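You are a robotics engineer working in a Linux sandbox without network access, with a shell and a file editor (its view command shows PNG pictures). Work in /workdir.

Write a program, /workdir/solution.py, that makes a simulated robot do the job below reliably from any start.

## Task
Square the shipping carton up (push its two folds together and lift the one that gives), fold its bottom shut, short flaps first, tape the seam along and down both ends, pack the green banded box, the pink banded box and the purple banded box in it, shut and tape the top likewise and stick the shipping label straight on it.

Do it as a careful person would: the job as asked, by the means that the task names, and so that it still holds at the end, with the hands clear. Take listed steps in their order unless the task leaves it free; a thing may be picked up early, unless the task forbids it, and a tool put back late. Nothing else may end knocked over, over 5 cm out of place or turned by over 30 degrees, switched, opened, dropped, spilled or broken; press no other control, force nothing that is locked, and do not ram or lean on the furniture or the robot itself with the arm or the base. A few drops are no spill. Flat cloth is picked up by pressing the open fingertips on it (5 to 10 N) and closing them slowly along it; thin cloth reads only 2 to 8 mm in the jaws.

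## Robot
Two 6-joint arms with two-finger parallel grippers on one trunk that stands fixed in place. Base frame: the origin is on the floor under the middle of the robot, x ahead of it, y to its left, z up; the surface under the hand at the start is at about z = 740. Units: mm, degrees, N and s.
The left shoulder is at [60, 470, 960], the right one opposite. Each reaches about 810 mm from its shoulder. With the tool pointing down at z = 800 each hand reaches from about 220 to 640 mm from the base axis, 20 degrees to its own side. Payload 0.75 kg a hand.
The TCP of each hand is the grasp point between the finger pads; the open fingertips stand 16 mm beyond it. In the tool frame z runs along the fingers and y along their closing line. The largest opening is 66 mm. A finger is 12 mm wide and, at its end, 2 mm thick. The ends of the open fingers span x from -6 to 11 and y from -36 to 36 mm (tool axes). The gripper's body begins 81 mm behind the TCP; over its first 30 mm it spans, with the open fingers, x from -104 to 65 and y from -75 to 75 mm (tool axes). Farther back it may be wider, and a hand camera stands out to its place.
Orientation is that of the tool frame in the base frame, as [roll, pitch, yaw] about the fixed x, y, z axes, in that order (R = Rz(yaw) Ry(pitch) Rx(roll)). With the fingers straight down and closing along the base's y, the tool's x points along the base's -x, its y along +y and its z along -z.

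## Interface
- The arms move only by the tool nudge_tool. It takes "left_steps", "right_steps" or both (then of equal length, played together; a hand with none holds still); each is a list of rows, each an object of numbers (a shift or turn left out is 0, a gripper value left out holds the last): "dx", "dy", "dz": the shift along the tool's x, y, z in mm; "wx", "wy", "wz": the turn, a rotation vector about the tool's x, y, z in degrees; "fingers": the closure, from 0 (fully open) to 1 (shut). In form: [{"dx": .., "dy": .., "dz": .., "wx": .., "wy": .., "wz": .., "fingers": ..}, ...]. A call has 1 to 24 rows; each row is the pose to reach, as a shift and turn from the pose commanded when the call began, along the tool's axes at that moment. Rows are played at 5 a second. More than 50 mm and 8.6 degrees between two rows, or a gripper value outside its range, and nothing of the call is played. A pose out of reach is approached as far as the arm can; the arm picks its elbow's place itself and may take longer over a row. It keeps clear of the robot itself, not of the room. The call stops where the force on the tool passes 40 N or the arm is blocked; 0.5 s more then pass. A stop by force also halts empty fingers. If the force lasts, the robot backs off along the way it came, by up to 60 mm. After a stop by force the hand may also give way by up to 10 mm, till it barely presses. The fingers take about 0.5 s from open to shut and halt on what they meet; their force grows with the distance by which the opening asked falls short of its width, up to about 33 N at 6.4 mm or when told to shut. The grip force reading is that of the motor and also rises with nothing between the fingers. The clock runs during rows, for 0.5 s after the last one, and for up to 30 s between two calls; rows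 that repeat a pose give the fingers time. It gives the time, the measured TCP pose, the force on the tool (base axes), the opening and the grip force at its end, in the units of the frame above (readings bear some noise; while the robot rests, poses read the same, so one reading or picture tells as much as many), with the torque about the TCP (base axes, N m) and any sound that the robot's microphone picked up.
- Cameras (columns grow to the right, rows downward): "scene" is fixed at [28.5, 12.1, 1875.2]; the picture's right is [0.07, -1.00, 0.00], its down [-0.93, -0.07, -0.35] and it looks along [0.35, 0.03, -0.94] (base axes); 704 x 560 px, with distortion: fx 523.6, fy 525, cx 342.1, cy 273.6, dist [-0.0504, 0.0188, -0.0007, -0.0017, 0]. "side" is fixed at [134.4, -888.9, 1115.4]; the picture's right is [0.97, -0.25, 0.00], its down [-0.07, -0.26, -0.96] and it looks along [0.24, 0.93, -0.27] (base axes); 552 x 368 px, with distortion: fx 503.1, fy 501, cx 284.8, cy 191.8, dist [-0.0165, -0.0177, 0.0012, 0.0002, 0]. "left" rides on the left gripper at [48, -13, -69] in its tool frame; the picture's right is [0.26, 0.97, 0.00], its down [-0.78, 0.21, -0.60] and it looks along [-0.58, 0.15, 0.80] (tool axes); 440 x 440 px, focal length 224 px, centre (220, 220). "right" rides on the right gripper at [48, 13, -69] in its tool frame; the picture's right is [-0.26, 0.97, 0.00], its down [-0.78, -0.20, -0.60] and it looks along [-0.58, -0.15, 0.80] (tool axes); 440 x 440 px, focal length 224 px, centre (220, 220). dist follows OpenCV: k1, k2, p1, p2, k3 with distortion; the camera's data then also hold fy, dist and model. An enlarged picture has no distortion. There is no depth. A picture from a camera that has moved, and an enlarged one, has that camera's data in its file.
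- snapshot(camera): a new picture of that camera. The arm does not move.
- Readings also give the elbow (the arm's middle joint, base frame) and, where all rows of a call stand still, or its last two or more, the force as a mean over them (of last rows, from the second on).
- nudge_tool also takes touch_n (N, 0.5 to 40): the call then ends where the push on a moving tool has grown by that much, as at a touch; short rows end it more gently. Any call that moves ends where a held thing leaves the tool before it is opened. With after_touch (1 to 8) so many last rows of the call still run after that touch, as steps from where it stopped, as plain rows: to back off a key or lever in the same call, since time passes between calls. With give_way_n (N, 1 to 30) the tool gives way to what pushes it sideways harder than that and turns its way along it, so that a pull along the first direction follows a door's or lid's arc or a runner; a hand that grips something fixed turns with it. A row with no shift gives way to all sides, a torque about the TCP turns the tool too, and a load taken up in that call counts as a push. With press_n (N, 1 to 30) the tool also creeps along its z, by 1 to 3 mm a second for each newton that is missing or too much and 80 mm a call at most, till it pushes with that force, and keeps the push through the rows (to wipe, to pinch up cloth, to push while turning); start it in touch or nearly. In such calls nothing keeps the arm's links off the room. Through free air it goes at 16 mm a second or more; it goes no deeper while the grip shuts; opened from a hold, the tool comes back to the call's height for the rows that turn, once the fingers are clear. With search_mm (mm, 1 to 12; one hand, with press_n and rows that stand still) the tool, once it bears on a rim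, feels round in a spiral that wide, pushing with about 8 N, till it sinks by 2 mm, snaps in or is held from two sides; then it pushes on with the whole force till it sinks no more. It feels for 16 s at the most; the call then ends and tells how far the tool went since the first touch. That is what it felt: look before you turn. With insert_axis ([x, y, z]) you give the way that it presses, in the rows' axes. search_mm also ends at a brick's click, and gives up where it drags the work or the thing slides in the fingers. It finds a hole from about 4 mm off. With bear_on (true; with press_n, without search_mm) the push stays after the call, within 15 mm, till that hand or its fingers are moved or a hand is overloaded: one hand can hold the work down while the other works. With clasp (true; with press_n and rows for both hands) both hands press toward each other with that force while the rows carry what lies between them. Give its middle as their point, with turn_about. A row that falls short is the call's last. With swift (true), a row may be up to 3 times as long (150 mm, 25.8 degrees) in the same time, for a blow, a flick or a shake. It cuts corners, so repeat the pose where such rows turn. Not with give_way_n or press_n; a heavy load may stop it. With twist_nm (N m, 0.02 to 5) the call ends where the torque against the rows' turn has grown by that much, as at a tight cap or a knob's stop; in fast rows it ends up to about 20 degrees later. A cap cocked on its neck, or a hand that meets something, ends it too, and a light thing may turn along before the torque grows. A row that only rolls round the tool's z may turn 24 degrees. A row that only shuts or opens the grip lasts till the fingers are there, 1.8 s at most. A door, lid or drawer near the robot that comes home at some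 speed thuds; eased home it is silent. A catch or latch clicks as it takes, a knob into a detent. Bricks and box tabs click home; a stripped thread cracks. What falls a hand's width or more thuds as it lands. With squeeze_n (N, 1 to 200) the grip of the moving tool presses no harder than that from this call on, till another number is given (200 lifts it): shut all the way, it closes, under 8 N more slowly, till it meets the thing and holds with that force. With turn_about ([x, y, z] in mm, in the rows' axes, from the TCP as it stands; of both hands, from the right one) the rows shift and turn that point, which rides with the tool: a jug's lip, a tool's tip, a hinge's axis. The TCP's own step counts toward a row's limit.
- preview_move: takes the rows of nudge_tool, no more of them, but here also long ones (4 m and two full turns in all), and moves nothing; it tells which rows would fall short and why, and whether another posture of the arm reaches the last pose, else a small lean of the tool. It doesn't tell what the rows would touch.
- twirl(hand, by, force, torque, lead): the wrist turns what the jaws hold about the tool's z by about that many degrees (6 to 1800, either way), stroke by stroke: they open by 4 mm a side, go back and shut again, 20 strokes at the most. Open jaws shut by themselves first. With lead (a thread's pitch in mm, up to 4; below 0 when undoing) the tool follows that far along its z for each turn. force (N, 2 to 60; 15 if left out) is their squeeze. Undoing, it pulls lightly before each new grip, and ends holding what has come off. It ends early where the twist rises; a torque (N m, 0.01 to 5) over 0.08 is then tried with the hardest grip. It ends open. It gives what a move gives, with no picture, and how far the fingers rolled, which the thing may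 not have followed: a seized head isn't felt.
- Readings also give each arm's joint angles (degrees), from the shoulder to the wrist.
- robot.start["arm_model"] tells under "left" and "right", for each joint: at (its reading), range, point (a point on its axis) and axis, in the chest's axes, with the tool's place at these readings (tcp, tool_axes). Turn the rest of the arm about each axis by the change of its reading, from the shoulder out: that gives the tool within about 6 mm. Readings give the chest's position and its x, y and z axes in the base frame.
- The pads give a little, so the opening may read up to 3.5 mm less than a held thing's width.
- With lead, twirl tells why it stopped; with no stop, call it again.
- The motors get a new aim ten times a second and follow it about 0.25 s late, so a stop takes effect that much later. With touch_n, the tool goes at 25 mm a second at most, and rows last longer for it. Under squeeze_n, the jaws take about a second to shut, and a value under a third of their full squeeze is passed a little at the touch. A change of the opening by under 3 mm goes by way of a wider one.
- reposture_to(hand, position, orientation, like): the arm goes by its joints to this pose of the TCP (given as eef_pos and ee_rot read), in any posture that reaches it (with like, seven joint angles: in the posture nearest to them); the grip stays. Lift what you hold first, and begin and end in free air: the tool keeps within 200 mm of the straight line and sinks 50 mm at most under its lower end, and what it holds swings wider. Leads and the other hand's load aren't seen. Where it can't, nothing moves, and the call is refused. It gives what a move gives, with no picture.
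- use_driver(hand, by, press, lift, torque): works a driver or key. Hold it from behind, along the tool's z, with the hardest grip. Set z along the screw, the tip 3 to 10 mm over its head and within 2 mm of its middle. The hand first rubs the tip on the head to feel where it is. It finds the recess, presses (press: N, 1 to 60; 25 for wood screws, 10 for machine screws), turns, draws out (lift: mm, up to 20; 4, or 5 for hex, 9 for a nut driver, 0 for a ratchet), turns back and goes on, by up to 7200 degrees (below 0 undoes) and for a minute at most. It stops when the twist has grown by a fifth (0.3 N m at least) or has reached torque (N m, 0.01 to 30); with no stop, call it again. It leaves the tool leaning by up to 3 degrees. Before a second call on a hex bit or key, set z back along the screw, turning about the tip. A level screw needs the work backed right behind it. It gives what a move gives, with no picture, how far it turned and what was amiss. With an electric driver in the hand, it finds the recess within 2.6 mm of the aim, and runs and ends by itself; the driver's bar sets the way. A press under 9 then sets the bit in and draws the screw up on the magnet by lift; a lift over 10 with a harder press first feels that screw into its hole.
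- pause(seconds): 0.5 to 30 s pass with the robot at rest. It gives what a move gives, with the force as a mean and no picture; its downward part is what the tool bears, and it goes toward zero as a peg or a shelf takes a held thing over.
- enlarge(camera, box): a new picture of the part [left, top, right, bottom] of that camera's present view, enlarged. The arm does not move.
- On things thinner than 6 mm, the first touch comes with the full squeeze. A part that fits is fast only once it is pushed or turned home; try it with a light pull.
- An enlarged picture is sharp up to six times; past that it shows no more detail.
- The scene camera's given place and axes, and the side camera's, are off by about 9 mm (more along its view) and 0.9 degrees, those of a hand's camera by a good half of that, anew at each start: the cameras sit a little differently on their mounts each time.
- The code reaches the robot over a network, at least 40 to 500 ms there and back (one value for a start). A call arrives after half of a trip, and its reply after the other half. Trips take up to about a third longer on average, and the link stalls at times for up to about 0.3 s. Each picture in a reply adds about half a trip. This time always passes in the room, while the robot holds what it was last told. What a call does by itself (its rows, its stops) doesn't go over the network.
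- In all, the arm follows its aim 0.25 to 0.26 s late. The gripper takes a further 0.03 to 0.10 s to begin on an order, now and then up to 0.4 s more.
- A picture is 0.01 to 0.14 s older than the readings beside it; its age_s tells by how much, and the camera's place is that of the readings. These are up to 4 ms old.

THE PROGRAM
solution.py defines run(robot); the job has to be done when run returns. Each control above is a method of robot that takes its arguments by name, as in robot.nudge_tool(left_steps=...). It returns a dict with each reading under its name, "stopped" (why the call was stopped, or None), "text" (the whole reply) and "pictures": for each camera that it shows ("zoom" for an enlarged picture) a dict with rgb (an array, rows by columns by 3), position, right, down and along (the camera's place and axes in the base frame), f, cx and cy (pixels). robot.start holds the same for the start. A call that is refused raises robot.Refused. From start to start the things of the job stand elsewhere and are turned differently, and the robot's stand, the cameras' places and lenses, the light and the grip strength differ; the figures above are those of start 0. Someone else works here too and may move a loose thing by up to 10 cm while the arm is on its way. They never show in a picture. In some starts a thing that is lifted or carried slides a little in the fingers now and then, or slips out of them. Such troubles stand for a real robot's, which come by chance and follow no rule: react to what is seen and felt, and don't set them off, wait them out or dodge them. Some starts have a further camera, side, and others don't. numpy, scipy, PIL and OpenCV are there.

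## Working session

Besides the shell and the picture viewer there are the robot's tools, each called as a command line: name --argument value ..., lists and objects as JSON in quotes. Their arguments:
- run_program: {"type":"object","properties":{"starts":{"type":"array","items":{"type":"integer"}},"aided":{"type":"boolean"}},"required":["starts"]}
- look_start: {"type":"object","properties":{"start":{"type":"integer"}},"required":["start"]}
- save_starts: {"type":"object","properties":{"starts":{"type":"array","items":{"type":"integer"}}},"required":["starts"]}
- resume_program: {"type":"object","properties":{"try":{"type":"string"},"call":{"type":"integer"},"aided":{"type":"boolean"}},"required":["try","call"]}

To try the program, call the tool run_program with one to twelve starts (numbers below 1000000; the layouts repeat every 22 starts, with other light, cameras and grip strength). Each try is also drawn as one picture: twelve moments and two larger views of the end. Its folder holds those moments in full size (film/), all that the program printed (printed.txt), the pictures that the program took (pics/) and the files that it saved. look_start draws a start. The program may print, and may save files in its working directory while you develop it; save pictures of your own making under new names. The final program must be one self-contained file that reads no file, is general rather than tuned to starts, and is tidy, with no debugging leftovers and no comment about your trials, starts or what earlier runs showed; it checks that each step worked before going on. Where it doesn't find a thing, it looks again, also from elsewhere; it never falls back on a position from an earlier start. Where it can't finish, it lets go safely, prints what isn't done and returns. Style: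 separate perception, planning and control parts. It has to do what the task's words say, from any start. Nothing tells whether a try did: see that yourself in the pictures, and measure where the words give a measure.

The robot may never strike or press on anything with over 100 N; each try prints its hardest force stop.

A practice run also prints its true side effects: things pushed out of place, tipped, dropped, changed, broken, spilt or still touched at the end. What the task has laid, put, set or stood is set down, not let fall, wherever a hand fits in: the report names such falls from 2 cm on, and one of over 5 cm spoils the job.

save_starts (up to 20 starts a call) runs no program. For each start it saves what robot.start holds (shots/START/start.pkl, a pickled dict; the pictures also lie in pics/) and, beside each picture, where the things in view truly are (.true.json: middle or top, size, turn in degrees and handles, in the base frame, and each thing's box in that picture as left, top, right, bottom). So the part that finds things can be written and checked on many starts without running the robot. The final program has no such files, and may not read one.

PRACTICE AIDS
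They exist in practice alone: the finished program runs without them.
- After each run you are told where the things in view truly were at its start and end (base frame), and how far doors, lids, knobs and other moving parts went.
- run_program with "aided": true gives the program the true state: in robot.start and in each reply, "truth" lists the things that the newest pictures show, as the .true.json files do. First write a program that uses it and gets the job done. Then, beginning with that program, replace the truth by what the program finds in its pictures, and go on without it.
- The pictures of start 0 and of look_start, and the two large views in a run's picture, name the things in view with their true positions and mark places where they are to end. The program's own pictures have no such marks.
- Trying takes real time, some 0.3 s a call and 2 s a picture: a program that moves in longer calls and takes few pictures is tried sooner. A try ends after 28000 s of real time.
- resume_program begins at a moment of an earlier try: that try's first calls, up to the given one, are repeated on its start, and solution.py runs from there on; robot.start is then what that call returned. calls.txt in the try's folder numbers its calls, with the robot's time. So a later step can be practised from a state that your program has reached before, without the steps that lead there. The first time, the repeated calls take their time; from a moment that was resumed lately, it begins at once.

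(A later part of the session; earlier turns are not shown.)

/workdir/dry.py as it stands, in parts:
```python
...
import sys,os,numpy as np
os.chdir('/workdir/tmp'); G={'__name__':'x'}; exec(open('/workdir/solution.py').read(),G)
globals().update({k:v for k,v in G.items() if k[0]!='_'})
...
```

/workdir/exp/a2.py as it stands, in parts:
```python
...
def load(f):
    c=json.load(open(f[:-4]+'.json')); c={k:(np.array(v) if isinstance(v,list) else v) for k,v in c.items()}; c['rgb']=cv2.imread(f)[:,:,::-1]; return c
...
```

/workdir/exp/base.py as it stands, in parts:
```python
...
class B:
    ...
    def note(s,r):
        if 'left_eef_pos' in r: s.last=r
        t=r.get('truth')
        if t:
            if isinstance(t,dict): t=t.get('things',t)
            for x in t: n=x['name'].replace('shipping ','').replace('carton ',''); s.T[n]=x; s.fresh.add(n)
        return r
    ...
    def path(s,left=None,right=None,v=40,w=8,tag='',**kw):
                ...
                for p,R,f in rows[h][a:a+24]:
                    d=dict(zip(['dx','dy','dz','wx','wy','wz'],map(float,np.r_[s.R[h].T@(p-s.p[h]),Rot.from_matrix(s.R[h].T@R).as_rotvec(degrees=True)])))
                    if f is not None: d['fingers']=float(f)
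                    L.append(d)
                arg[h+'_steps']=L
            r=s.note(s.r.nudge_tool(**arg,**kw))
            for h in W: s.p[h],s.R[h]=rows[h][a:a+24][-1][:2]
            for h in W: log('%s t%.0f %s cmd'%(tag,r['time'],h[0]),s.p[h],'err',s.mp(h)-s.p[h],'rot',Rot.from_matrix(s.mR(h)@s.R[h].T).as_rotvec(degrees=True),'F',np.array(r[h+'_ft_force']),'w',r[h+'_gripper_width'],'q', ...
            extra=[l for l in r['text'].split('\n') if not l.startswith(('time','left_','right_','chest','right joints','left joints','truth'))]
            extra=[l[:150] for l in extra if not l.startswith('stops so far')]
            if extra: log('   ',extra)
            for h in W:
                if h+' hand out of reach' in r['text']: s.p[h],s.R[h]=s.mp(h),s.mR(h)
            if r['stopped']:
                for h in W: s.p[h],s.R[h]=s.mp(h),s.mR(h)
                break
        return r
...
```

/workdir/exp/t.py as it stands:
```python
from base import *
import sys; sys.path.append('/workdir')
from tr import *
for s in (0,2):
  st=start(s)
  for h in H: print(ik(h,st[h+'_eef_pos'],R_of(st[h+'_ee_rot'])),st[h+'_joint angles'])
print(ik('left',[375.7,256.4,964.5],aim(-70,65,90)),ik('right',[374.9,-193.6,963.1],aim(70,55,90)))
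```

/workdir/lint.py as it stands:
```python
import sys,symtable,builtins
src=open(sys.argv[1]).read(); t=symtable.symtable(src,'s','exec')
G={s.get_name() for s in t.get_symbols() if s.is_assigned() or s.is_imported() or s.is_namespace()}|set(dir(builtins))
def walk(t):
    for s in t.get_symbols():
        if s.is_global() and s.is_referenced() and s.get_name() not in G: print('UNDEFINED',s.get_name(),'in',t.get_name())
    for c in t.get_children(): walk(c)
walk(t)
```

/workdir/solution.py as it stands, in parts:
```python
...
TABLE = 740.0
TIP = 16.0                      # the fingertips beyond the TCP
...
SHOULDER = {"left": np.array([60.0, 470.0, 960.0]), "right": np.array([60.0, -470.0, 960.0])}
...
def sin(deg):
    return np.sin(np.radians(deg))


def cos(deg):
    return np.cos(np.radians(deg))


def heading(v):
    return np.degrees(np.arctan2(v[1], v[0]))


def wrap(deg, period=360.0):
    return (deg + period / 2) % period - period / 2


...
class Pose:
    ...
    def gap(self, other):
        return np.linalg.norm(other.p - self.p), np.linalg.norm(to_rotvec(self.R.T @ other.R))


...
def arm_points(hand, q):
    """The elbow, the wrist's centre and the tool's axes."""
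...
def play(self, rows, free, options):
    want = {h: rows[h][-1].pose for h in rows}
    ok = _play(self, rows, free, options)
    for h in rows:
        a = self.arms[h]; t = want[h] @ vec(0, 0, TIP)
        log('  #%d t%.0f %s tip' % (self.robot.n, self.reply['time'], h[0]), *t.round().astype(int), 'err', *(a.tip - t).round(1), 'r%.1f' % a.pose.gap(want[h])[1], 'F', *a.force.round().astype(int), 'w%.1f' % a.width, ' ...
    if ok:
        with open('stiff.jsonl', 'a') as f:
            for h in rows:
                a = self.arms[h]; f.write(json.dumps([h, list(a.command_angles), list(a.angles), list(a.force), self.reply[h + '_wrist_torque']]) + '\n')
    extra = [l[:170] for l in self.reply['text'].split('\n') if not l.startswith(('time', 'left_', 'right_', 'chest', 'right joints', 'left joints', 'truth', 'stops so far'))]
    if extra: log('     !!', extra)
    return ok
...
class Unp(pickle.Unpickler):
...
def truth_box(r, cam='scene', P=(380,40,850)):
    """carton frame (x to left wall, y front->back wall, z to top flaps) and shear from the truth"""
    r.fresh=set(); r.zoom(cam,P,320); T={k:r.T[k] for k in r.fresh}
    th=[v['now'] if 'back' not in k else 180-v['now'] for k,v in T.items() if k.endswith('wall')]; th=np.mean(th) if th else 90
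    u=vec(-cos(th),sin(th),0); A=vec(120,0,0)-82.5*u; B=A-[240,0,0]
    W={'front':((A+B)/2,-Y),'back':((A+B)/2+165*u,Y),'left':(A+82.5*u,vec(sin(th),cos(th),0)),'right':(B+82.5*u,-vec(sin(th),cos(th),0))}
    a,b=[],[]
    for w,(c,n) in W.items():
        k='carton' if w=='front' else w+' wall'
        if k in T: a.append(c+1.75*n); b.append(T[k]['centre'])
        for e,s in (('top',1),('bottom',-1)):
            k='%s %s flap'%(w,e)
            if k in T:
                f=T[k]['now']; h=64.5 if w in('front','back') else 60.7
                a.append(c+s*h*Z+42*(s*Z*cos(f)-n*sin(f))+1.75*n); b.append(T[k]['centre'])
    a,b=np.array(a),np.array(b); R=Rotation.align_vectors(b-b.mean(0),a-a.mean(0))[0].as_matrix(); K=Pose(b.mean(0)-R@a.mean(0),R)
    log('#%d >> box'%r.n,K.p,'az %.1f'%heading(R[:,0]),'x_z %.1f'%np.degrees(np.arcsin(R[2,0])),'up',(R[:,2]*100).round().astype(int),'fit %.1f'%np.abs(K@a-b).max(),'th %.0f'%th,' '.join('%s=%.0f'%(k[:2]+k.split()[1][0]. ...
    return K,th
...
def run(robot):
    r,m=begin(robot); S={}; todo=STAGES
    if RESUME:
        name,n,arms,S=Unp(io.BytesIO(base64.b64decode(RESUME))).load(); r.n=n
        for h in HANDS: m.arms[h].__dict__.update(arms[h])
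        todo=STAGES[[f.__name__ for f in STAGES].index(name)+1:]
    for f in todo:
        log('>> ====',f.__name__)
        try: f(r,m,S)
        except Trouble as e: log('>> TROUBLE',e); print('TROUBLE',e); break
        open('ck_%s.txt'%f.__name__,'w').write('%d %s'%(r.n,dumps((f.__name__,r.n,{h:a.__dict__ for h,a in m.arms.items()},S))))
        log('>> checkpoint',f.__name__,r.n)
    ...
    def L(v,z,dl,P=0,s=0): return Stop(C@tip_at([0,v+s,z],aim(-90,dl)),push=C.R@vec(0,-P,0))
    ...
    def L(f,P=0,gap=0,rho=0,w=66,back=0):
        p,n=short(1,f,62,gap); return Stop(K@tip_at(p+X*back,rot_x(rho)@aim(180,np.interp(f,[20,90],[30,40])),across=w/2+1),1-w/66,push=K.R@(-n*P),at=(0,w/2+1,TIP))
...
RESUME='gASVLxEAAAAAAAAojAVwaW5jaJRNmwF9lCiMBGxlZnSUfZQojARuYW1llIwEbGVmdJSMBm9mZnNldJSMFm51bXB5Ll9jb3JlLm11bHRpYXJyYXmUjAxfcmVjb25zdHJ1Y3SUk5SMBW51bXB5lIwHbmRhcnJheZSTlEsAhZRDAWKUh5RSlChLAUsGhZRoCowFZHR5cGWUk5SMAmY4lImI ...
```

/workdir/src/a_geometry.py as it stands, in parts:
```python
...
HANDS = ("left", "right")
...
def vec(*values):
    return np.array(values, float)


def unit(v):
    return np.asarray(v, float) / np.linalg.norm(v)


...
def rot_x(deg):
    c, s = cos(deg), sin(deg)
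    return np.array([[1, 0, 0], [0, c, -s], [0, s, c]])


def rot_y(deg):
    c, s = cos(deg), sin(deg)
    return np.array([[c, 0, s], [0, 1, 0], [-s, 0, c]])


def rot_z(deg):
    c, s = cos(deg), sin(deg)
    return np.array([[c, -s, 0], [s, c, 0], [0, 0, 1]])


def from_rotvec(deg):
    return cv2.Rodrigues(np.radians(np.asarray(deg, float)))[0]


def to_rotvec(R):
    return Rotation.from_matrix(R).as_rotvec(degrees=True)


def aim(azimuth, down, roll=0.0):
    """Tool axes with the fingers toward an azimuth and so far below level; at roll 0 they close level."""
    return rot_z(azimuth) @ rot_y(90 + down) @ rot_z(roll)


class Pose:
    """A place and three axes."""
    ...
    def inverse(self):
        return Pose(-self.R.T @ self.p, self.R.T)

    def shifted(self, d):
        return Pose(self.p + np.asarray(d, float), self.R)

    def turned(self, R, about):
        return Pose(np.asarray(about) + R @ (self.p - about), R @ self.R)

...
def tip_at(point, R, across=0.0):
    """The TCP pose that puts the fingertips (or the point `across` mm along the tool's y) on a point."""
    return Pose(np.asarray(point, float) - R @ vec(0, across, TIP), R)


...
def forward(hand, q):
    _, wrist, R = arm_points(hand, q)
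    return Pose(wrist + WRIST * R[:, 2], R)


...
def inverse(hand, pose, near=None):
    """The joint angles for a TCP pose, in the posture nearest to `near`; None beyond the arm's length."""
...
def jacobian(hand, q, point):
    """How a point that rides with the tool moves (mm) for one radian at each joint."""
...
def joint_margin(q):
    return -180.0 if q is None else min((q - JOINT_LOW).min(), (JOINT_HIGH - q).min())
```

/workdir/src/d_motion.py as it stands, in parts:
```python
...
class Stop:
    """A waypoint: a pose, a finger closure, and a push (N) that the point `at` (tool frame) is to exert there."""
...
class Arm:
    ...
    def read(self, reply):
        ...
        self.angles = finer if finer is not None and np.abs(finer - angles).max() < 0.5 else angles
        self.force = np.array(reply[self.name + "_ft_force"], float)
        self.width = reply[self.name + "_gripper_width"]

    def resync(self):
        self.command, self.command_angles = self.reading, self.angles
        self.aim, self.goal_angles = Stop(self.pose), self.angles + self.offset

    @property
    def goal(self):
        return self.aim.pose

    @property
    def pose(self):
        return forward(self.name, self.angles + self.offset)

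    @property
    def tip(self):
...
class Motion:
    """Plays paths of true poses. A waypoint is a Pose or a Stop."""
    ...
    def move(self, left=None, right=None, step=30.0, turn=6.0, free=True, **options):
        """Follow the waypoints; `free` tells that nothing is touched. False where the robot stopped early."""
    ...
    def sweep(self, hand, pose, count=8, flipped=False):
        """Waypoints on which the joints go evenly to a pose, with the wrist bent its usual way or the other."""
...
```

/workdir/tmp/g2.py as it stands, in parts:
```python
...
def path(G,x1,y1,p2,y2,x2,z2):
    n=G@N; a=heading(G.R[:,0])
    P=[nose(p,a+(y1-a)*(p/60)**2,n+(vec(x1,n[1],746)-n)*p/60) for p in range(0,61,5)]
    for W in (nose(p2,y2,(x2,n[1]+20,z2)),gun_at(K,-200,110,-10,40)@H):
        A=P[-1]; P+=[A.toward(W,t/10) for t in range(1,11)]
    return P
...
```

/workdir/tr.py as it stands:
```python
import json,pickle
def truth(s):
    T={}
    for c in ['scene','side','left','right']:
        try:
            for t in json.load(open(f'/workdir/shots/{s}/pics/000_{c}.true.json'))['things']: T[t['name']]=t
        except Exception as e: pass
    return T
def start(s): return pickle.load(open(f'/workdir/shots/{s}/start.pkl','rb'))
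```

```bash
cd /workdir && cat > tmp/cal_sel.py <<'E'
exec(open('/workdir/src/a_geometry.py').read())
import sys,itertools; sys.path.insert(0,'/workdir')
from tr import *
np.set_printoptions(precision=1,suppress=True,linewidth=200)
S=start(0); M={}
for h in HANDS:
    c=S['pictures'][h]; e=S[h+'_ee_rot']; M[h]=Pose(S[h+'_eef_pos'],rot_z(e[2])@rot_y(e[1])@rot_x(e[0])).inverse()@Pose(c['position'],np.c_[c['right'],c['down'],c['along']])
HULL=np.array([[x,y,z] for x,y,z in [(11,36,16),(-2,36,16),(35,76,-81),(-35,76,-81),(65,25,-60),(-104,22,-96)] for y in(y,-y)],float)
def view(h,c,az,d,roll,dist):
    R=aim(az,d,roll); ray=R@M[h].R@unit([0,-.25,1]); return Pose(c-ray*dist-R@M[h].p,R)
cs=[vec(*c,750) for c in((378,30),(345,60),(480,30),(365,10),(440,70))]
rng=np.random.default_rng(0)
for h in HANDS:
    sg=1 if h=='left' else -1; C=[]
    for az,d,roll,dist in itertools.product(range(-180,180,20),range(30,111,15),range(-180,180,30),(270,340)):
        ok=True
        for c in cs:
            P=view(h,c,az,d,roll,dist); q=inverse(h,P); V=P@HULL; cam=P@M[h]
            if joint_margin(q)<10 or q[4]<28 or abs(q[3])>100 or q[1]<-25 or V[:,2].min()<885 or V[:,0].max()>600 or (sg*V[:,1]).min()<-170 or q[2]<42 or unit(cam.p-c)[2]<.7: ok=False; break
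        if not ok: continue
        P=view(h,cs[0],az,d,roll,dist); q=inverse(h,P); cam0=P@M[h]
        def f(x):
            cam=(forward(h,q+x[:6])@M[h]@Pose(x[6:9],from_rotvec(x[9:12]))).turned(rot_z(x[14]),cs[0]).shifted([x[12],x[13],0])
            e=cam@(cam0.inverse()@cs[0])-cs[0]
            return np.r_[e/1.0,to_rotvec(cam.R@cam0.R.T)/.25]
        J=np.array([f(np.eye(15)[i]*.01)/.01 for i in range(15)]).T; C.append(((az,d,roll,dist),q,J.T@J))
    W=[inverse(h,tip_at([x,sg*y,z],aim(-sg*a,d))) for x,y,z,a,d in((378,200,750,90,80),(380,120,890,90,35),(350,0,880,40,55),(480,430,820,0,70),(400,100,1000,110,35))]
    JW=[np.radians(jacobian(h,q,forward(h,q)@vec(0,0,16))) for q in W]
    I0=np.diag(1/np.r_[[2]*6,[5]*3,[.5]*3,2,2,.5]**2)
    cost=lambda sel:(lambda P:np.sqrt(np.mean([np.trace(j@P@j.T) for j in JW])))(np.linalg.inv(I0+sum(C[i][2] for i in sel))[:6,:6])
    sel=list(rng.choice(len(C),8,replace=False))
    for it in range(3):
        for k in range(8): sel[k]=min([i for i in range(len(C)) if all(np.abs(C[i][1]-C[j][1]).max()>25 for n,j in enumerate(sel) if n!=k)],key=lambda i:cost(sel[:k]+[i]+sel[k+1:]))
    q0=inverse(h,tip_at([300,sg*330,1080],aim(-sg*45,70)))
    best=min(itertools.permutations(sel),key=lambda p:sum(np.abs(a-b).max() for a,b in zip([q0]+[C[i][1] for i in p],[C[i][1] for i in p]+[q0])))
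    print(h,len(C),cost(sel),q0); 
    for i in best: print('  ',C[i][0],C[i][1])
E
python3 tmp/cal_sel.py
```

```text
left 380 1.1929824512867027 [ 25.1 -28.6 112.7   6.9  77.1 -20.4]
   (-100, 30, -150, 340) [ 15.1  15.8 113.9  68.8  67.7  25.9]
   (-80, 30, -180, 340) [ 19.1   4.8 130.6  86.1  49.4  54. ]
   (0, 60, -60, 340) [ 81.5  36.8  60.9 -30.2  79.1 146.5]
   (-160, 105, -150, 270) [ 70.1  34.   70.  -15.4  76.5  63.8]
   (-20, 30, -180, 340) [ 89.8   5.7 129.3 -80.1  55.6 -53.5]
   (20, 30, -180, 340) [ 91.4  44.3  63.6 -54.6  98.5 -63.5]
   (100, 105, -90, 270) [  42.4   26.7   80.5   10.4   61.2 -131.7]
   (-120, 75, -30, 270) [ 40.8  25.1  84.4  15.9  68.5 -54.8]
right 176 1.7682722117574958 [ 25.1 -28.6 112.7   6.9  77.1 -20.4]
   (0, 30, -180, 340) [ 93.4  33.   84.7 -61.6  79.2 -64.1]
   (20, 30, -180, 340) [ 90.   14.6 116.1 -77.1  56.6 -58.5]
   (0, 45, 150, 270) [  80.5   39.4   69.8  -47.9   70.  -112.6]
   (80, 60, -90, 340) [  35.3   18.    92.    26.9   51.  -148.4]
   (120, 60, 60, 340) [ 34.4  21.1  87.1  31.6  72.2 -35.6]
   (80, 30, -180, 340) [ 29.1   8.5 125.6  91.7  42.3  56.1]
   (100, 45, -180, 270) [36.3 28.7 88.9 52.8 52.7 86.3]
   (-160, 105, -180, 270) [ 69.4  31.1  74.8 -12.6  64.7  53.9]
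```

```bash
cd /workdir && mv src/d_motion.py src/e_motion.py && mkdir -p old && cp -r exp old/ && cat > src/d_planning.py <<'E'


# ---------------------------------------------------------------------------
# Planning: where the hands go
# ---------------------------------------------------------------------------
SIDE = {"left": 1.0, "right": -1.0}
REST = {h: tip_at((320, s * 320, 1080), aim(-s * 50, 70)) for h, s in SIDE.items()}       # beside the carton
TUCKED = {h: tip_at((150, s * 190, 1010), aim(-s * 72, 85)) for h, s in SIDE.items()}     # out of the scene camera's way
# The tool's azimuth, pitch and roll, and the camera's distance, for the views that calibrate each arm
CALIBRATION_VIEWS = {
    "left": ((-100, 30, -150, 340), (-80, 30, 180, 340), (-160, 105, -150, 270), (0, 60, -60, 340),
             (20, 30, 180, 340), (-20, 30, 180, 340), (100, 105, -90, 270), (-120, 75, -30, 270)),
    "right": ((120, 60, 60, 340), (80, 60, -90, 340), (0, 45, 150, 270), (20, 30, 180, 340),
              (0, 30, 180, 340), (-160, 105, 180, 270), (100, 45, 180, 270), (80, 30, 180, 340))}


def looking_at(point, R, mount, distance):
    """The TCP pose with these axes whose camera has the point a little above its picture's middle."""
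    return Pose(point - R @ (mount @ (unit((0, -0.25, 1)) * distance)), R)
E
cat >> src/e_motion.py <<'E'

    def travel(self, fingers=None, **poses):
        """Take one or both hands through free air to these poses, by their joints."""
        self.move(**{h: [Stop(p, fingers) for p in self.sweep(h, pose)] for h, pose in poses.items()}, step=45, turn=8)


class Eyes:
    """Takes pictures and places their cameras truly."""

    def __init__(self, motion):
        self.motion = motion
        pictures = motion.robot.start["pictures"]
        self.whole = View(pictures["scene"], camera_pose(pictures["scene"]))
        self.scene_error = np.zeros(6)
        self.mounts = {h: motion.arms[h].reading.inverse() @ camera_pose(pictures[h]) for h in HANDS}

    def arm_solids(self, hand):
        arm = self.motion.arms[hand]
        elbow, wrist, R = arm_points(hand, arm.angles + arm.offset)
        joints = (SHOULDER[hand], elbow, wrist, wrist + 90 * R[:, 2])
        knuckle = np.vstack([np.eye(3) * 55, np.eye(3) * -55, block(*[(-32, 32)] * 3)])
        return placed(arm.pose, hand_solids(arm.width)) + [np.vstack([a + knuckle, b + knuckle])
                                                           for a, b in zip(joints, joints[1:])]

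    def scene(self, point, radius):
        """The scene camera's enlarged view of what lies within `radius` of a point."""
        middle = self.whole.project(np.array(point, float))
        half = radius * self.whole.focal / self.whole.depth(np.array(point, float))
        size = self.whole.hidden.shape[::-1]
        box = np.r_[np.clip(middle - half, 0, size), np.clip(middle + half, 0, size)]
        picture = self.motion.robot.enlarge(camera="scene", box=[int(v) for v in box])["pictures"]["zoom"]
        view = View(picture, nudged(camera_pose(picture), self.scene_error))
        view.hide(self.arm_solids("left") + self.arm_solids("right"), 4)
        return view

    def hand(self, hand):
        arm = self.motion.arms[hand]
        view = View(self.motion.robot.snapshot(camera=hand)["pictures"][hand], arm.pose @ self.mounts[hand])
        view.hide(placed(arm.pose, hand_solids(arm.width)[:2]), 8)
        return view
E
cat > src/f_job.py <<'E'


# ---------------------------------------------------------------------------
# Control: the steps of the job
# ---------------------------------------------------------------------------
class Job:
    def __init__(self, robot):
        self.motion = Motion(robot)
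        self.eyes = Eyes(self.motion)
        self.left, self.right = self.motion.left, self.motion.right
        self.flat = None

    def calibrate(self):
        motion, eyes = self.motion, self.eyes
        motion.travel(0, **REST)
        scene = eyes.scene((400, 40, TABLE), 380)
        seen = locate(scene, flat_carton, (410, 40, 90), (30, 30, 5), 150, 48)
        scene = eyes.scene((*seen.numbers[:2], TABLE), 280)
        middle, shots = vec(*seen.numbers[:2], TABLE + 10), []
        for hand in HANDS:
            for *angles, distance in CALIBRATION_VIEWS[hand]:
                pose = looking_at(middle, aim(*angles), eyes.mounts[hand], distance)
                if joint_margin(inverse(hand, pose)) > 5:
                    motion.travel(**{hand: pose})
                    shots.append(HandShot(hand, eyes.hand(hand), motion.arms[hand].angles, eyes.mounts[hand]))
            motion.travel(**{hand: REST[hand]})
        self.flat, eyes.scene_error, errors, fitting = calibrate(scene, shots, seen.numbers)
        for hand, (offset, mount) in errors.items():
            motion.arms[hand].correct(offset)
            eyes.mounts[hand] = nudged(eyes.mounts[hand], mount)
        log('>> cal', seen.numbers, seen.in_sight, seen.fitting, self.flat, 'scene', eyes.scene_error, errors, fitting)
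E
python3 - <<'E'
s=open('/workdir/src/e_motion.py').read()
s=s.replace("""    @property
    def goal(self):""","""    def correct(self, offset):
        self.goal_angles = self.goal_angles + offset - self.offset
        self.offset, self.aim = offset, Stop(forward(self.name, self.goal_angles))

    @property
    def goal(self):""")
open('/workdir/src/e_motion.py','w').write(s)
E
cat > exp/dbg.py <<'E'

# ---- debugging aids (never in the final program)
import pickle, json, time, base64, io
np.set_printoptions(precision=1, suppress=True, linewidth=250)
_L = []
def log(*a):
    if not _L: _L.append(open('log.txt', 'w', buffering=1))
    print(*a, file=_L[0])
class Spy:
    def __init__(s, robot):
        s.r = robot; s.start = robot.start; s.Refused = robot.Refused; s.T = {}; s.fresh = set(); s.n = 0; s.pic=None
        s.cams = dict(robot.start.get('pictures', {})); s.note(robot.start)
    def note(s, r):
        if r.get('pictures'): s.fresh=set()
        for x in r.get('truth') or []:
            n = x['name'].replace('shipping ', '').replace('carton ', ''); s.T[n] = x; s.fresh.add(n)
        for k, c in r.get('pictures', {}).items(): s.cams[k] = s.pic = c
        return r
    def __getattr__(s, k):
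        f = getattr(s.r, k)
        def g(**kw):
            s.n += 1
            return s.note(f(**kw))
        return g
_play = Motion.play
def play(self, rows, free, options):
    want = {h: rows[h][-1].pose for h in rows}
    ok = _play(self, rows, free, options)
    for h in rows:
        a = self.arms[h]; t = want[h] @ vec(0, 0, TIP)
        log('  #%d t%.0f %s tip' % (self.robot.n, self.reply['time'], h[0]), *t.round().astype(int), 'err', *(a.tip - t).round(1), 'r%.1f' % a.pose.gap(want[h])[1], 'F', *a.force.round().astype(int), 'w%.1f' % a.width, 'q', *a.angles.round().astype(int))
    extra = [l[:170] for l in self.reply['text'].split('\n') if not l.startswith(('time', 'left_', 'right_', 'chest', 'right joints', 'left joints', 'truth', 'stops so far'))]
    if extra: log('     !!' if ok and 'heard' in extra[0] else '>>   !! #%d'%self.robot.n, extra)
    return ok
Motion.play = play
def true_box(T):
    th=[v['now'] if 'back' not in k else 180-v['now'] for k,v in T.items() if k.endswith('wall')]; th=np.mean(th) if th else 90
    u=vec(-cos(th),sin(th),0); A=vec(120,0,0)-82.5*u; B=A-[240,0,0]
    W={'front':((A+B)/2,-Y),'back':((A+B)/2+165*u,Y),'left':(A+82.5*u,vec(sin(th),cos(th),0)),'right':(B+82.5*u,-vec(sin(th),cos(th),0))}
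    a,b=[],[]
    for w,(c,n) in W.items():
        k='carton' if w=='front' else w+' wall'
        if k in T: a.append(c+1.75*n); b.append(T[k]['centre'])
        for e,s in (('top',1),('bottom',-1)):
            k='%s %s flap'%(w,e)
            if k in T:
                f=T[k]['now']; h=64.5 if w in('front','back') else 60.7
                a.append(c+s*h*Z+42*(s*Z*cos(f)-n*sin(f))+1.75*n); b.append(T[k]['centre'])
    if len(a)<4: return None,th
    a,b=np.array(a),np.array(b); R=Rotation.align_vectors(b-b.mean(0),a-a.mean(0))[0].as_matrix(); return Pose(b.mean(0)-R@a.mean(0),R),th
def tell(r):
    T={k:r.T[k] for k in r.fresh}; K,th=true_box(T); o=[]
    if K is not None: o+=[K.p,'az %.1f'%heading(K.R[:,0]),'up',(K.R[:,2]*100).round().astype(int),'th %.0f'%th,' '.join('%s=%.0f'%(k[:2]+k.split()[1][0].upper(),v['now']) for k,v in sorted(T.items(),key=lambda kv:kv[0].split()[1:2]+[kv[0]]) if 'flap' in k and abs(v['now'])>2)]
    return o
def _keep(f):
    def g(self,*a):
        v=f(self,*a); r=self.motion.robot; p=dict(r.pic); p['rgb']=cv2.imencode('.png',p['rgb'])[1]
        pickle.dump(dict(stage=NOW[0],kind=f.__name__,args=a,pic=p,cam=(v.camera.p,v.camera.R),hidden=cv2.imencode('.png',v.hidden)[1],T={k:r.T[k] for k in r.fresh},
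            arms={h:(x.angles,x.offset,x.width) for h,x in self.motion.arms.items()},mounts={h:(x.p,x.R) for h,x in self.mounts.items()}),open('view_%03d.pkl'%r.n,'wb'))
        if f.__name__=='scene' and r.fresh: log('>>     #%d true'%r.n,*tell(r))
        return v
    return g
Eyes.scene=_keep(Eyes.scene); Eyes.hand=_keep(Eyes.hand); NOW=['']
class Pk(pickle.Pickler):
    def persistent_id(s,o):
        if isinstance(o,Spy): return ('spy',0)
        if isinstance(o,View): return ('View',dict(o.__dict__,logs=None,hidden=o.hidden.shape))
        if not isinstance(o,type) and type(o).__name__ in globals() and globals()[type(o).__name__] is type(o) and type(o) is not Rotation: return (type(o).__name__,o.__dict__)
def dumps(o):
    b=io.BytesIO(); Pk(b).dump(o); return base64.b64encode(b.getvalue()).decode()
class Unp(pickle.Unpickler):
    def persistent_load(s,i):
        o=object.__new__(globals()[i[0]]); o.__dict__.update(i[1])
        if i[0]=='View': o.hidden=np.zeros(o.hidden,np.uint8)
        return o
def restore(r):
    name,n,arms,eyes,rest=Unp(io.BytesIO(base64.b64decode(RESUME))).load(); r.n=n
    job=object.__new__(Job); m=job.motion=Motion(r); job.left,job.right=m.left,m.right; job.eyes=object.__new__(Eyes); job.eyes.motion=m
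    job.eyes.__dict__.update(eyes); job.__dict__.update(rest)
    for h in HANDS: m.arms[h].__dict__.update(arms[h])
    return job,name
def run(robot):
    r=Spy(robot); todo=STAGES.split()
    if RESUME: job,name=restore(r); todo=todo[todo.index(name)+1:]
    else: job=Job(r)
    for f in todo:
        log('>> ====',f,'#%d'%r.n,'t%.0f'%job.motion.reply['time']); NOW[0]=f
        try: getattr(Job,f.rstrip('23'),globals().get(f))(job)
        except Trouble as e: log('>> TROUBLE',e); print('TROUBLE in',f,e); break
        open('ck_%s.txt'%f,'w').write('%d %s'%(r.n,dumps((f,r.n,{h:a.__dict__ for h,a in job.motion.arms.items()},{k:v for k,v in job.eyes.__dict__.items() if k!='motion'},{k:v for k,v in job.__dict__.items() if k not in('motion','eyes','left','right')}))))
E
rm exp/[aest][0-9]*.py exp/t.py exp/base.py
cat > exp/collect.py <<'E'
def collect(job):
    m,eyes=job.motion,job.eyes; r=m.robot
    m.travel(0,**TUCKED); eyes.scene((490,440,800),300); T=dict(r.T); eyes.scene((420,-320,780),260); T.update(r.T)
    m.travel(0,**REST)
    for k in ('green','pink','purple'):
        b=T[k+' banded box']; radial=heading(b['centre'][:2]-SHOULDER['left'][:2]); B=level(*b['centre'][:2],746,radial+wrap(b['yaw']-radial,180))
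        g=B@Pose([14,0,104],aim(0,74))
        for d in ((0,0,70),):
            try: m.travel(left=g.shifted(d)); eyes.hand('left')
            except Trouble as e: log('>>',e)
    m.travel(left=REST['left'])
    g=T['red tape gun']; G=level(*g['centre'][:2],0,g['yaw']); g=G@Pose([-50,-17.5,771],aim(0,58,180))
    m.travel(right=g.shifted([0,0,170])); eyes.hand('right'); m.move(right=g.shifted([0,0,80])); eyes.hand('right'); m.move(right=g.shifted([0,0,170]))
    l=T['label']; L=level(*l['centre'][:2],821,l['yaw']+90)
    m.travel(right=L@tip_at([-20,0,90],aim(0,70,90))); eyes.hand('right')
    m.travel(right=REST['right'])
STAGES='calibrate collect'
E
cat > mk.sh <<'E'
#!/bin/bash
# mk.sh "exp files" ["stages"] [run-dir-prefix stage]
cd /workdir; cat src/[a-y]_*.py exp/dbg.py $(for e in $1; do echo exp/$e.py; done) > solution.py
[ -n "$2" ] && echo "STAGES='$2'" >> solution.py
if [ -n "$3" ]; then f=$(ls runs/$3*/ck_$4.txt); echo "RESUME='$(cut -d' ' -f2 $f)'" >> solution.py; echo resume $(dirname $f) call $(cut -d' ' -f1 $f); else echo "RESUME=None" >> solution.py; fi
python3 lint.py solution.py
E
./mk.sh collect; cat > tmp/t1.py <<'E'
import sys,time; sys.path.insert(0,'/workdir'); from tr import *
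exec(open('/workdir/solution.py').read())
import os
for s in sorted(map(int,os.listdir('/workdir/shots')))[::2]:
    S=start(s); c=S['pictures']['scene']; K=np.array([[c['f'],0,c['cx']],[0,c['fy'],c['cy']],[0,0,1]]); K2=K.copy(); K2[1,1]=c['f']
    p=dict(c,rgb=cv2.undistort(c['rgb'],K,c['dist'],None,K2))
    class R: start=S
    m=Motion(R); e=Eyes(m); v=View(p,camera_pose(c)); v.hide(e.arm_solids('left')+e.arm_solids('right'),2)
    t=time.time(); g=locate(v,flat_carton,(410,40,90),(30,30,5),150,48)
    T={k.replace('shipping ','').replace('carton ',''):v for k,v in truth(s).items()}; K,th=true_box(T)
    print(s,g.numbers,g.numbers-[*K.p[:2],heading(K.R[:,0])],'%.2f %.2f %.1fs'%(g.in_sight,g.fitting,time.time()-t))
    for h in HANDS:
        q=inverse(h,REST[h]); lo=1e9;xm=0;q5=999
        for *a,d in CALIBRATION_VIEWS[h]+((None,),):
            P=looking_at(vec(*K.p[:2],750),aim(*a),e.mounts[h],d) if d else REST[h]; q2=inverse(h,P)
            if joint_margin(q2)<5: print('skip',h,a); continue
            for t in np.linspace(0,1,12):
                V=forward(h,q+(q2-q)*t)@np.vstack(hand_solids(66)); lo=min(lo,V[:,2].min()); xm=max(xm,V[:,0].max())
            q=q2
        if lo<880 or xm>600: print('   ',h,lo,xm)
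E
python3 tmp/t1.py
```

```text
0 [404.6  59.1 126.9] [16.8  0.2  0. ] 0.78 0.75 1.7s
    left 871.0819903921828 499.6827005457255
    right 865.7176496979935 512.5811606508521
2 [356.9  33.8  94.7] [ -0.5 -13.5  -0.3] 1.00 0.97 1.6s
    left 873.7244299202936 474.44647183807575
    right 866.232701762759 482.5145613785629
4 [357.9  46.4  96.4] [-0.4  5.5 -0. ] 0.60 0.88 1.5s
    left 873.817381679313 474.3799794047045
    right 865.889191242522 481.1141909675313
6 [469.1  69.5  93.8] [-4.6 17.6  0.9] 0.75 0.92 1.5s
    left 866.5594414664936 586.8666333153333
    right 865.2832761283668 596.4843486280265
8 [393.3  35.2 102.2] [-3.   9.2 -1. ] 1.00 0.45 1.5s
    left 871.6286630599287 508.84730302601184
    right 865.4676741643794 519.2976065034879
10 [424.7  96.8  65.1] [17.7 10.2 -0.5] 0.75 0.80 1.5s
    left 868.7012136211241 520.1556238894494
    right 866.1448310416822 529.9031309703647
12 [438.8  42.8  83.5] [ 4.5 14.3  0.2] 0.74 0.72 1.5s
    left 869.5067398700664 546.9174832604976
    right 865.2262353847437 556.7305781631636
14 [381.   50.7  89.9] [ 3.  20.3 -0.1] 0.76 0.64 1.4s
    left 872.6530987747309 490.43058046765907
    right 865.2311623072899 501.932680063569
16 [444.5  48.1  92.7] [-1.7  7.5 -0.6] 0.75 0.74 1.6s
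    left 868.6756330629795 559.185733062633
    right 865.2427959133526 568.5509169937378
18 [397.8  13.1 105.9] [ 5.3 -5.8 -0.1] 0.59 0.90 1.4s
    left 872.1811151664319 505.6793435932566
    right 865.3599898822229 514.977341360649
20 [431.4  17.1 100.5] [ 4.9 -3.9  0.2] 0.76 0.98 1.4s
    left 870.7116598501856 539.3250352916355
    right 864.892012218583 550.6286259058559
1001 [440.9 -18.5  94.1] [ -1.2 -10.2   0.9] 0.83 0.63 1.5s
    left 871.1905646737544 554.9672061921161
    right 865.184215884647 564.8446600984765
2002 [378.6  72.9 127.3] [-9.1 14.2  0.5] 0.79 0.81 1.5s
    left 871.2215036308781 501.24101962237944
    right 865.4282372655192 510.7953214540494
3003 [453.3   3.6  93.3] [11.2 12.1  0.2] 0.52 0.86 1.4s
    left 871.1059804528327 553.3672765268082
    right 865.283555975682 567.0382513360112
4004 [406.2  54.2 127.8] [18.5 -4.6  1. ] 0.78 0.59 1.4s
    left 870.6393249055625 499.882201255508
    right 866.0296709886748 512.0437632401495
5005 [450.1 -11.5  93.3] [ 8.  -3.1  0.2] 0.75 0.90 1.4s
    left 871.3967245444551 554.3313872987773
    right 864.8998280151098 567.3421940126294
6006 [394.6  56.3 125.7] [ 6.8 -2.4 -1.1] 0.77 0.86 1.4s
    left 870.8995196099058 499.4948729367046
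    right 865.7447154596789 513.1881248788121
7007 [451.4   2.5  94. ] [ 9.3 11.   0.8] 0.93 0.71 1.4s
    left 871.8070447798124 554.539151065753
    right 865.4175417553839 564.5106581650972
8008 [409.1  76.  128.2] [21.3 17.3  1.4] 0.78 0.60 1.5s
    left 870.9841386975711 499.8912339436284
    right 865.7374116874169 511.21991564883143
9009 [433.1  14.9  94.2] [-8.9 23.4  1.1] 0.63 0.60 1.5s
    left 871.0601166450323 553.834775440316
    right 865.4057100577776 566.5539862536365
```

```bash
cd /workdir && sed -i 's/TABLE + 10), \[\]/TABLE + 30), []/' src/f_job.py && ./mk.sh collect
```

```text
(no output)
```

run_program --starts '[14,0,11]' --aided true

```text
start 14: the program ran to its end; ended at 127 s after 58 calls; force stops 0; side effects: none; picture: runs/053_start14/film.png
truly, at the start (base frame, mm): shipping carton middle [378.0, 113.0, 742.0], turned -90.0 degrees; green banded box middle [517.0, 448.0, 800.0], turned 81.0 degrees; shipping carton inside top [319.0, 113.0, 826.0], turned -90.0 degrees; pink banded box middle [418.0, 461.0, 800.0], turned 83.0 degrees; purple banded box middle [319.0, 473.0, 800.0], turned 85.0 degrees; shipping label middle [413.0, -417.0, 821.0], turned -90.0 degrees; shipping carton back bottom flap middle [271.0, -52.0, 751.0], turned to 0.0 degrees (shut 90.0, open 0.0); shipping carton back wall middle [378.0, -52.0, 751.0], turned to 178.0 degrees (shut 90.0, open 0.0); shipping carton right bottom flap middle [275.0, -90.0, 745.0], turned to -0.0 degrees (shut 90.0, open 0.0); shipping carton front bottom flap middle [271.0, 113.0, 742.0], turned to 0.0 degrees (shut 90.0, open 0.0); goods board middle [418.0, 461.0, 743.0], turned 83.0 degrees; shipping carton left bottom flap middle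 [275.0, 151.0, 749.0], turned to 0.0 degrees (shut 90.0, open 0.0); shipping carton right wall middle [378.0, -90.0, 745.0], turned to 2.0 degrees (shut 90.0, open 0.0); shipping carton left wall middle [378.0, 150.0, 749.0], turned to 2.0 degrees (shut 90.0, open 0.0); shipping carton back top flap middle [485.0, -52.0, 751.0], turned to 0.0 degrees (shut 90.0, open 0.0); shipping carton front top flap middle [485.0, 113.0, 742.0], turned to 0.0 degrees (shut 90.0, open 0.0)
truly, at the end (base frame, mm): green banded box middle [517.0, 448.0, 800.0], turned 81.0 degrees; shipping carton inside top [319.0, 113.0, 826.0], turned -90.0 degrees; pink banded box middle [418.0, 461.0, 800.0], turned 83.0 degrees; purple banded box middle [319.0, 473.0, 800.0], turned 85.0 degrees; shipping label middle [413.0, -417.0, 821.0], turned -90.0 degrees; red tape gun middle [411.0, -275.0, 775.0], turned 5.0 degrees; label feeder middle [439.0, -417.0, 783.0], turned -90.0 degrees; tape gun board middle [428.0, -347.0, 743.0], turned -90.0 degrees; shipping carton left bottom flap middle [275.0, 151.0, 749.0], turned to 0.0 degrees (shut 90.0, open 0.0); goods board middle [418.0, 461.0, 743.0], turned 83.0 degrees; shipping carton left wall middle [378.0, 150.0, 749.0], turned to 2.0 degrees (shut 90.0, open 0.0); shipping carton front bottom flap middle [271.0, 113.0, 742.0], turned to 0.0 degrees (shut 90.0, open 0.0); shipping carton right bottom flap middle [275.0, -90.0, 745.0], turned to -0.0 degrees (shut 90.0, open 0.0); shipping carton left top flap middle [481.0, 150.0, 749.0], turned to 0.0 degrees (shut 90.0, open 0.0); shipping carton right wall middle [378.0, -90.0, 745.0], turned to 2.0 degrees (shut 90.0, open 0.0); shipping carton back bottom flap middle [271.0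, -52.0, 751.0], turned to 0.0 degrees (shut 90.0, open 0.0)
truly, parts that move: shipping carton back bottom flap turns from 90 (shut) to 0 (open) degrees: 0 at the start, 0 to 0 on the way, 0 at the end; shipping carton back wall turns from 90 (shut) to 0 (open) degrees: 178 at the start, 178 to 178 on the way, 178 at the end; shipping carton right bottom flap turns from 90 (shut) to 0 (open) degrees: -0 at the start, -0 to -0 on the way, -0 at the end; shipping carton front bottom flap turns from 90 (shut) to 0 (open) degrees: 0 at the start, 0 to 0 on the way, 0 at the end; shipping carton left bottom flap turns from 90 (shut) to 0 (open) degrees: 0 at the start, 0 to 0 on the way, 0 at the end; shipping carton right wall turns from 90 (shut) to 0 (open) degrees: 2 at the start, 2 to 2 on the way, 2 at the end; shipping carton left wall turns from 90 (shut) to 0 (open) degrees: 2 at the start, 2 to 2 on the way, 2 at the end; shipping carton back top flap turns from 90 (shut) to 0 (open) degrees: 0 at the start, 0 to 0 on the way, 0 at the end

start 0: the program ran to its end; ended at 126 s after 56 calls; force stops 0; side effects: none; picture: runs/053_start0/film.png
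truly, at the start (base frame, mm): shipping carton middle [338.0, 125.0, 742.0], turned -53.0 degrees; green banded box middle [474.0, 477.0, 800.0], turned -113.0 degrees; shipping carton inside top [291.0, 90.0, 826.0], turned -53.0 degrees; pink banded box middle [567.0, 441.0, 800.0], turned -111.0 degrees; purple banded box middle [660.0, 405.0, 800.0], turned -109.0 degrees; shipping label middle [406.0, -404.0, 821.0], turned -88.0 degrees; shipping carton front bottom flap middle [253.0, 61.0, 742.0], turned to 0.0 degrees (shut 90.0, open 0.0); shipping carton left bottom flap middle [234.0, 93.0, 749.0], turned to 0.0 degrees (shut 90.0, open 0.0); shipping carton back bottom flap middle [352.0, -71.0, 751.0], turned to 0.0 degrees (shut 90.0, open 0.0); shipping carton left wall middle [316.0, 155.0, 749.0], turned to 2.0 degrees (shut 90.0, open 0.0); shipping carton back wall middle [437.0, -7.0, 751.0], turned to 178.0 degrees (shut 90.0, open 0.0); shipping carton right bottom flap middle [378.0, -99.0, 745.0], turned to -0.0 degrees (shut 90.0, open 0.0); shipping carton front top flap middle [424.0, 189.0, 742.0], turned to 0.0 degrees (shut 90.0, open 0.0); shipping carton left top flap middle [398.0, 217.0, 749.0], turned to 0.0 degrees (shut 90.0, open 0.0); shipping carton back top flap middle [522.0, 57.0, 751.0], turned to 0.0 degrees (shut 90.0, open 0.0); shipping carton right top flap middle [542.0, 24.0, 745.0], turned to -0.0 degrees (shut 90.0, open 0.0)
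truly, at the end (base frame, mm): green banded box middle [474.0, 477.0, 800.0], turned -113.0 degrees; shipping carton inside top [291.0, 90.0, 826.0], turned -53.0 degrees; pink banded box middle [567.0, 441.0, 800.0], turned -111.0 degrees; purple banded box middle [660.0, 405.0, 800.0], turned -109.0 degrees; shipping label middle [406.0, -404.0, 821.0], turned -88.0 degrees; label feeder middle [432.0, -403.0, 783.0], turned -88.0 degrees; red tape gun middle [399.0, -262.0, 775.0], turned 7.0 degrees; tape gun board middle [418.0, -333.0, 743.0], turned -88.0 degrees; shipping carton left top flap middle [398.0, 217.0, 749.0], turned to 0.0 degrees (shut 90.0, open 0.0); shipping carton left wall middle [316.0, 155.0, 749.0], turned to 2.0 degrees (shut 90.0, open 0.0); shipping carton front top flap middle [424.0, 189.0, 742.0], turned to 0.0 degrees (shut 90.0, open 0.0); shipping carton left bottom flap middle [234.0, 93.0, 749.0], turned to 0.0 degrees (shut 90.0, open 0.0); shipping carton right bottom flap middle [378.0, -99.0, 745.0], turned to -0.0 degrees (shut 90.0, open 0.0); shipping carton back bottom flap middle [352.0, -71.0, 751.0], turned to 0.0 degrees (shut 90.0, open 0.0); shipping carton front bottom flap middle [253.0, 61.0, 742.0], turned to 0.0 degrees (shut 90.0, open 0.0); goods board middle [567.0, 441.0, 743.0], turned -111.0 degrees
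truly, parts that move: shipping carton front bottom flap turns from 90 (shut) to 0 (open) degrees: 0 at the start, 0 to 0 on the way, 0 at the end; shipping carton left bottom flap turns from 90 (shut) to 0 (open) degrees: 0 at the start, 0 to 0 on the way, 0 at the end; shipping carton back bottom flap turns from 90 (shut) to 0 (open) degrees: 0 at the start, 0 to 0 on the way, 0 at the end; shipping carton left wall turns from 90 (shut) to 0 (open) degrees: 2 at the start, 2 to 2 on the way, 2 at the end; shipping carton back wall turns from 90 (shut) to 0 (open) degrees: 178 at the start, 178 to 178 on the way, 178 at the end; shipping carton right bottom flap turns from 90 (shut) to 0 (open) degrees: -0 at the start, -0 to -0 on the way, -0 at the end; shipping carton front top flap turns from 90 (shut) to 0 (open) degrees: 0 at the start, 0 to 0 on the way, 0 at the end; shipping carton left top flap turns from 90 (shut) to 0 (open) degrees: 0 at the start, 0 to 0 on the way, 0 at the end

start 11: the program ran to its end; ended at 126 s after 58 calls; force stops 0; side effects: none; picture: runs/053_start11/film.png
truly, at the start (base frame, mm): shipping carton middle [438.0, 74.0, 742.0], turned -87.0 degrees; green banded box middle [592.0, 386.0, 800.0], turned 57.0 degrees; shipping carton inside top [379.0, 71.0, 826.0], turned -87.0 degrees; pink banded box middle [506.0, 438.0, 800.0], turned 59.0 degrees; purple banded box middle [420.0, 489.0, 800.0], turned 61.0 degrees; shipping label middle [413.0, -422.0, 821.0], turned -88.0 degrees; shipping carton back bottom flap middle [340.0, -97.0, 752.0], turned to 0.0 degrees (shut 90.0, open 0.0); shipping carton front bottom flap middle [331.0, 68.0, 742.0], turned to 0.0 degrees (shut 90.0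, open 0.0); shipping carton left bottom flap middle [333.0, 106.0, 749.0], turned to 0.0 degrees (shut 90.0, open 0.0); shipping carton right bottom flap middle [346.0, -134.0, 745.0], turned to 0.0 degrees (shut 90.0, open 0.0); shipping carton back wall middle [447.0, -91.0, 752.0], turned to 178.0 degrees (shut 90.0, open 0.0); shipping carton left wall middle [435.0, 111.0, 749.0], turned to 2.0 degrees (shut 90.0, open 0.0); goods board middle [506.0, 438.0, 743.0], turned 59.0 degrees; shipping carton back top flap middle [553.0, -85.0, 752.0], turned to 0.0 degrees (shut 90.0, open 0.0); shipping carton front top flap middle [544.0, 80.0, 742.0], turned to 0.0 degrees (shut 90.0, open 0.0); shipping carton left top flap middle [538.0, 117.0, 749.0], turned to 0.0 degrees (shut 90.0, open 0.0)
truly, at the end (base frame, mm): green banded box middle [592.0, 386.0, 800.0], turned 57.0 degrees; shipping carton inside top [379.0, 71.0, 826.0], turned -87.0 degrees; pink banded box middle [506.0, 438.0, 800.0], turned 59.0 degrees; purple banded box middle [420.0, 489.0, 800.0], turned 61.0 degrees; shipping label middle [413.0, -422.0, 821.0], turned -88.0 degrees; red tape gun middle [407.0, -280.0, 775.0], turned 7.0 degrees; label feeder middle [439.0, -421.0, 783.0], turned -88.0 degrees; tape gun board middle [426.0, -352.0, 743.0], turned -88.0 degrees; shipping carton right bottom flap middle [346.0, -134.0, 745.0], turned to 0.0 degrees (shut 90.0, open 0.0); shipping carton left bottom flap middle [333.0, 106.0, 749.0], turned to 0.0 degrees (shut 90.0, open 0.0); goods board middle [506.0, 438.0, 743.0], turned 59.0 degrees; shipping carton back bottom flap middle [340.0, -97.0, 752.0], turned to 0.0 degrees (shut 90.0, open 0.0); shipping carton left wall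 middle [435.0, 111.0, 749.0], turned to 2.0 degrees (shut 90.0, open 0.0); shipping carton back wall middle [447.0, -91.0, 752.0], turned to 178.0 degrees (shut 90.0, open 0.0); shipping carton front bottom flap middle [331.0, 68.0, 742.0], turned to 0.0 degrees (shut 90.0, open 0.0)
truly, parts that move: shipping carton back bottom flap turns from 90 (shut) to 0 (open) degrees: 0 at the start, 0 to 0 on the way, 0 at the end; shipping carton front bottom flap turns from 90 (shut) to 0 (open) degrees: 0 at the start, 0 to 0 on the way, 0 at the end; shipping carton left bottom flap turns from 90 (shut) to 0 (open) degrees: 0 at the start, 0 to 0 on the way, 0 at the end; shipping carton right bottom flap turns from 90 (shut) to 0 (open) degrees: 0 at the start, 0 to 0 on the way, 0 at the end; shipping carton back wall turns from 90 (shut) to 0 (open) degrees: 178 at the start, 178 to 178 on the way, 178 at the end; shipping carton left wall turns from 90 (shut) to 0 (open) degrees: 2 at the start, 2 to 2 on the way, 2 at the end; shipping carton back top flap turns from 90 (shut) to 0 (open) degrees: 0 at the start, 0 to 0 on the way, 0 at the end; shipping carton front top flap turns from 90 (shut) to 0 (open) degrees: 0 at the start, 0 to 0 on the way, 0 at the end
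```

```bash
cd /workdir; for d in $(ls -d runs/* | tail -3); do echo $d; grep '>>' $d/log.txt | cut -c1-420; done
```

```text
runs/053_start0
>> ==== calibrate #0 t0
>>     #2 true [387.9  59.  746.7] az 126.9 up [80 60  0] th 2 
>>     #3 true [387.9  59.  746.7] az 126.9 up [80 60  0] th 2 
>> cal [404.1  58.4 127. ] 1.0 0.8141592920353983 [394.9  56.6 126.4] scene [-2.3 -0.6  1.4 -0.4  0.1  0.4] {'left': (array([-0.5, -0.2, -0.2,  2.2, -1.5, -2.7]), array([ 1.6,  2.5,  1.6,  0.4, -0.2, -0. ])), 'right': (array([ 0.3,  0.1, -0.1, -0.5, -2. ,  1.9]), array([ 0.2,  0.5, -3.4, -0.1,  0.3,  0.3]))} 0.9288147138964578
>> ==== collect #38 t78
>>     #40 true [387.9  58.9 746.7] az 126.9 up [80 60  0] th 2 
>>     #41 true [387.9  58.9 746.7] az 126.9 up [80 60  0] th 2 
>> the left arm cannot reach [665. 418. 920.]
runs/053_start11
>> ==== calibrate #0 t0
>>     #2 true [442.1  -8.6 747.1] az 93.1 up [100   5   0] th 2 
>>     #3 true [442.1  -8.6 747.1] az 93.1 up [100   5   0] th 2 
>> cal [435.3  -6.   93. ] 1.0 0.5075075075075075 [439.2  -6.   93.4] scene [ 2.9  0.1 12.4  0.1 -0.  -0.3] {'left': (array([-1.6, -0.6,  0.7,  2.5,  2.3, -1.5]), array([-1.4,  1. , -1.4, -0.6,  0.3,  0.3])), 'right': (array([ 0.6, -0. , -0.1, -0.3,  0.3,  0.3]), array([ 2.4, -7.9,  5.2, -0.5,  0.2,  0.2]))} 0.9524647887323944
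>> ==== collect #38 t77
>>     #40 true [442.   -8.6 747.3] az 93.2 up [100   6   0] th 2 
>>     #41 true [442.   -8.6 747.3] az 93.2 up [100   6   0] th 2 
runs/053_start14
>> ==== calibrate #0 t0
>>     #2 true [377.8  30.3 746.9] az 89.9 up [100   0   0] th 2 
>>     #3 true [377.8  30.3 746.9] az 89.9 up [100   0   0] th 2 
>> cal [380.2  50.2  89.9] 1.0 0.5924855491329479 [384.7  29.9  90.2] scene [ 4.2 -5.1  9.3  0.2  0.6 -0.3] {'left': (array([-0.3,  0.3, -0.7,  0.4, -0.4, -2.9]), array([-1.8, -3.7,  4.5, -0.8,  0.1,  0.2])), 'right': (array([ 0.6,  0.3, -0.2, -1.8, -1.8, -2. ]), array([ 7. ,  2.5,  3.4, -0.2,  0.1, -0.1]))} 0.9859402460456942
>> ==== collect #38 t75
>>     #40 true [377.8  30.3 746.8] az 89.9 up [100   0   0] th 2 
>>     #41 true [377.8  30.3 746.9] az 89.9 up [100   0   0] th 2 
```

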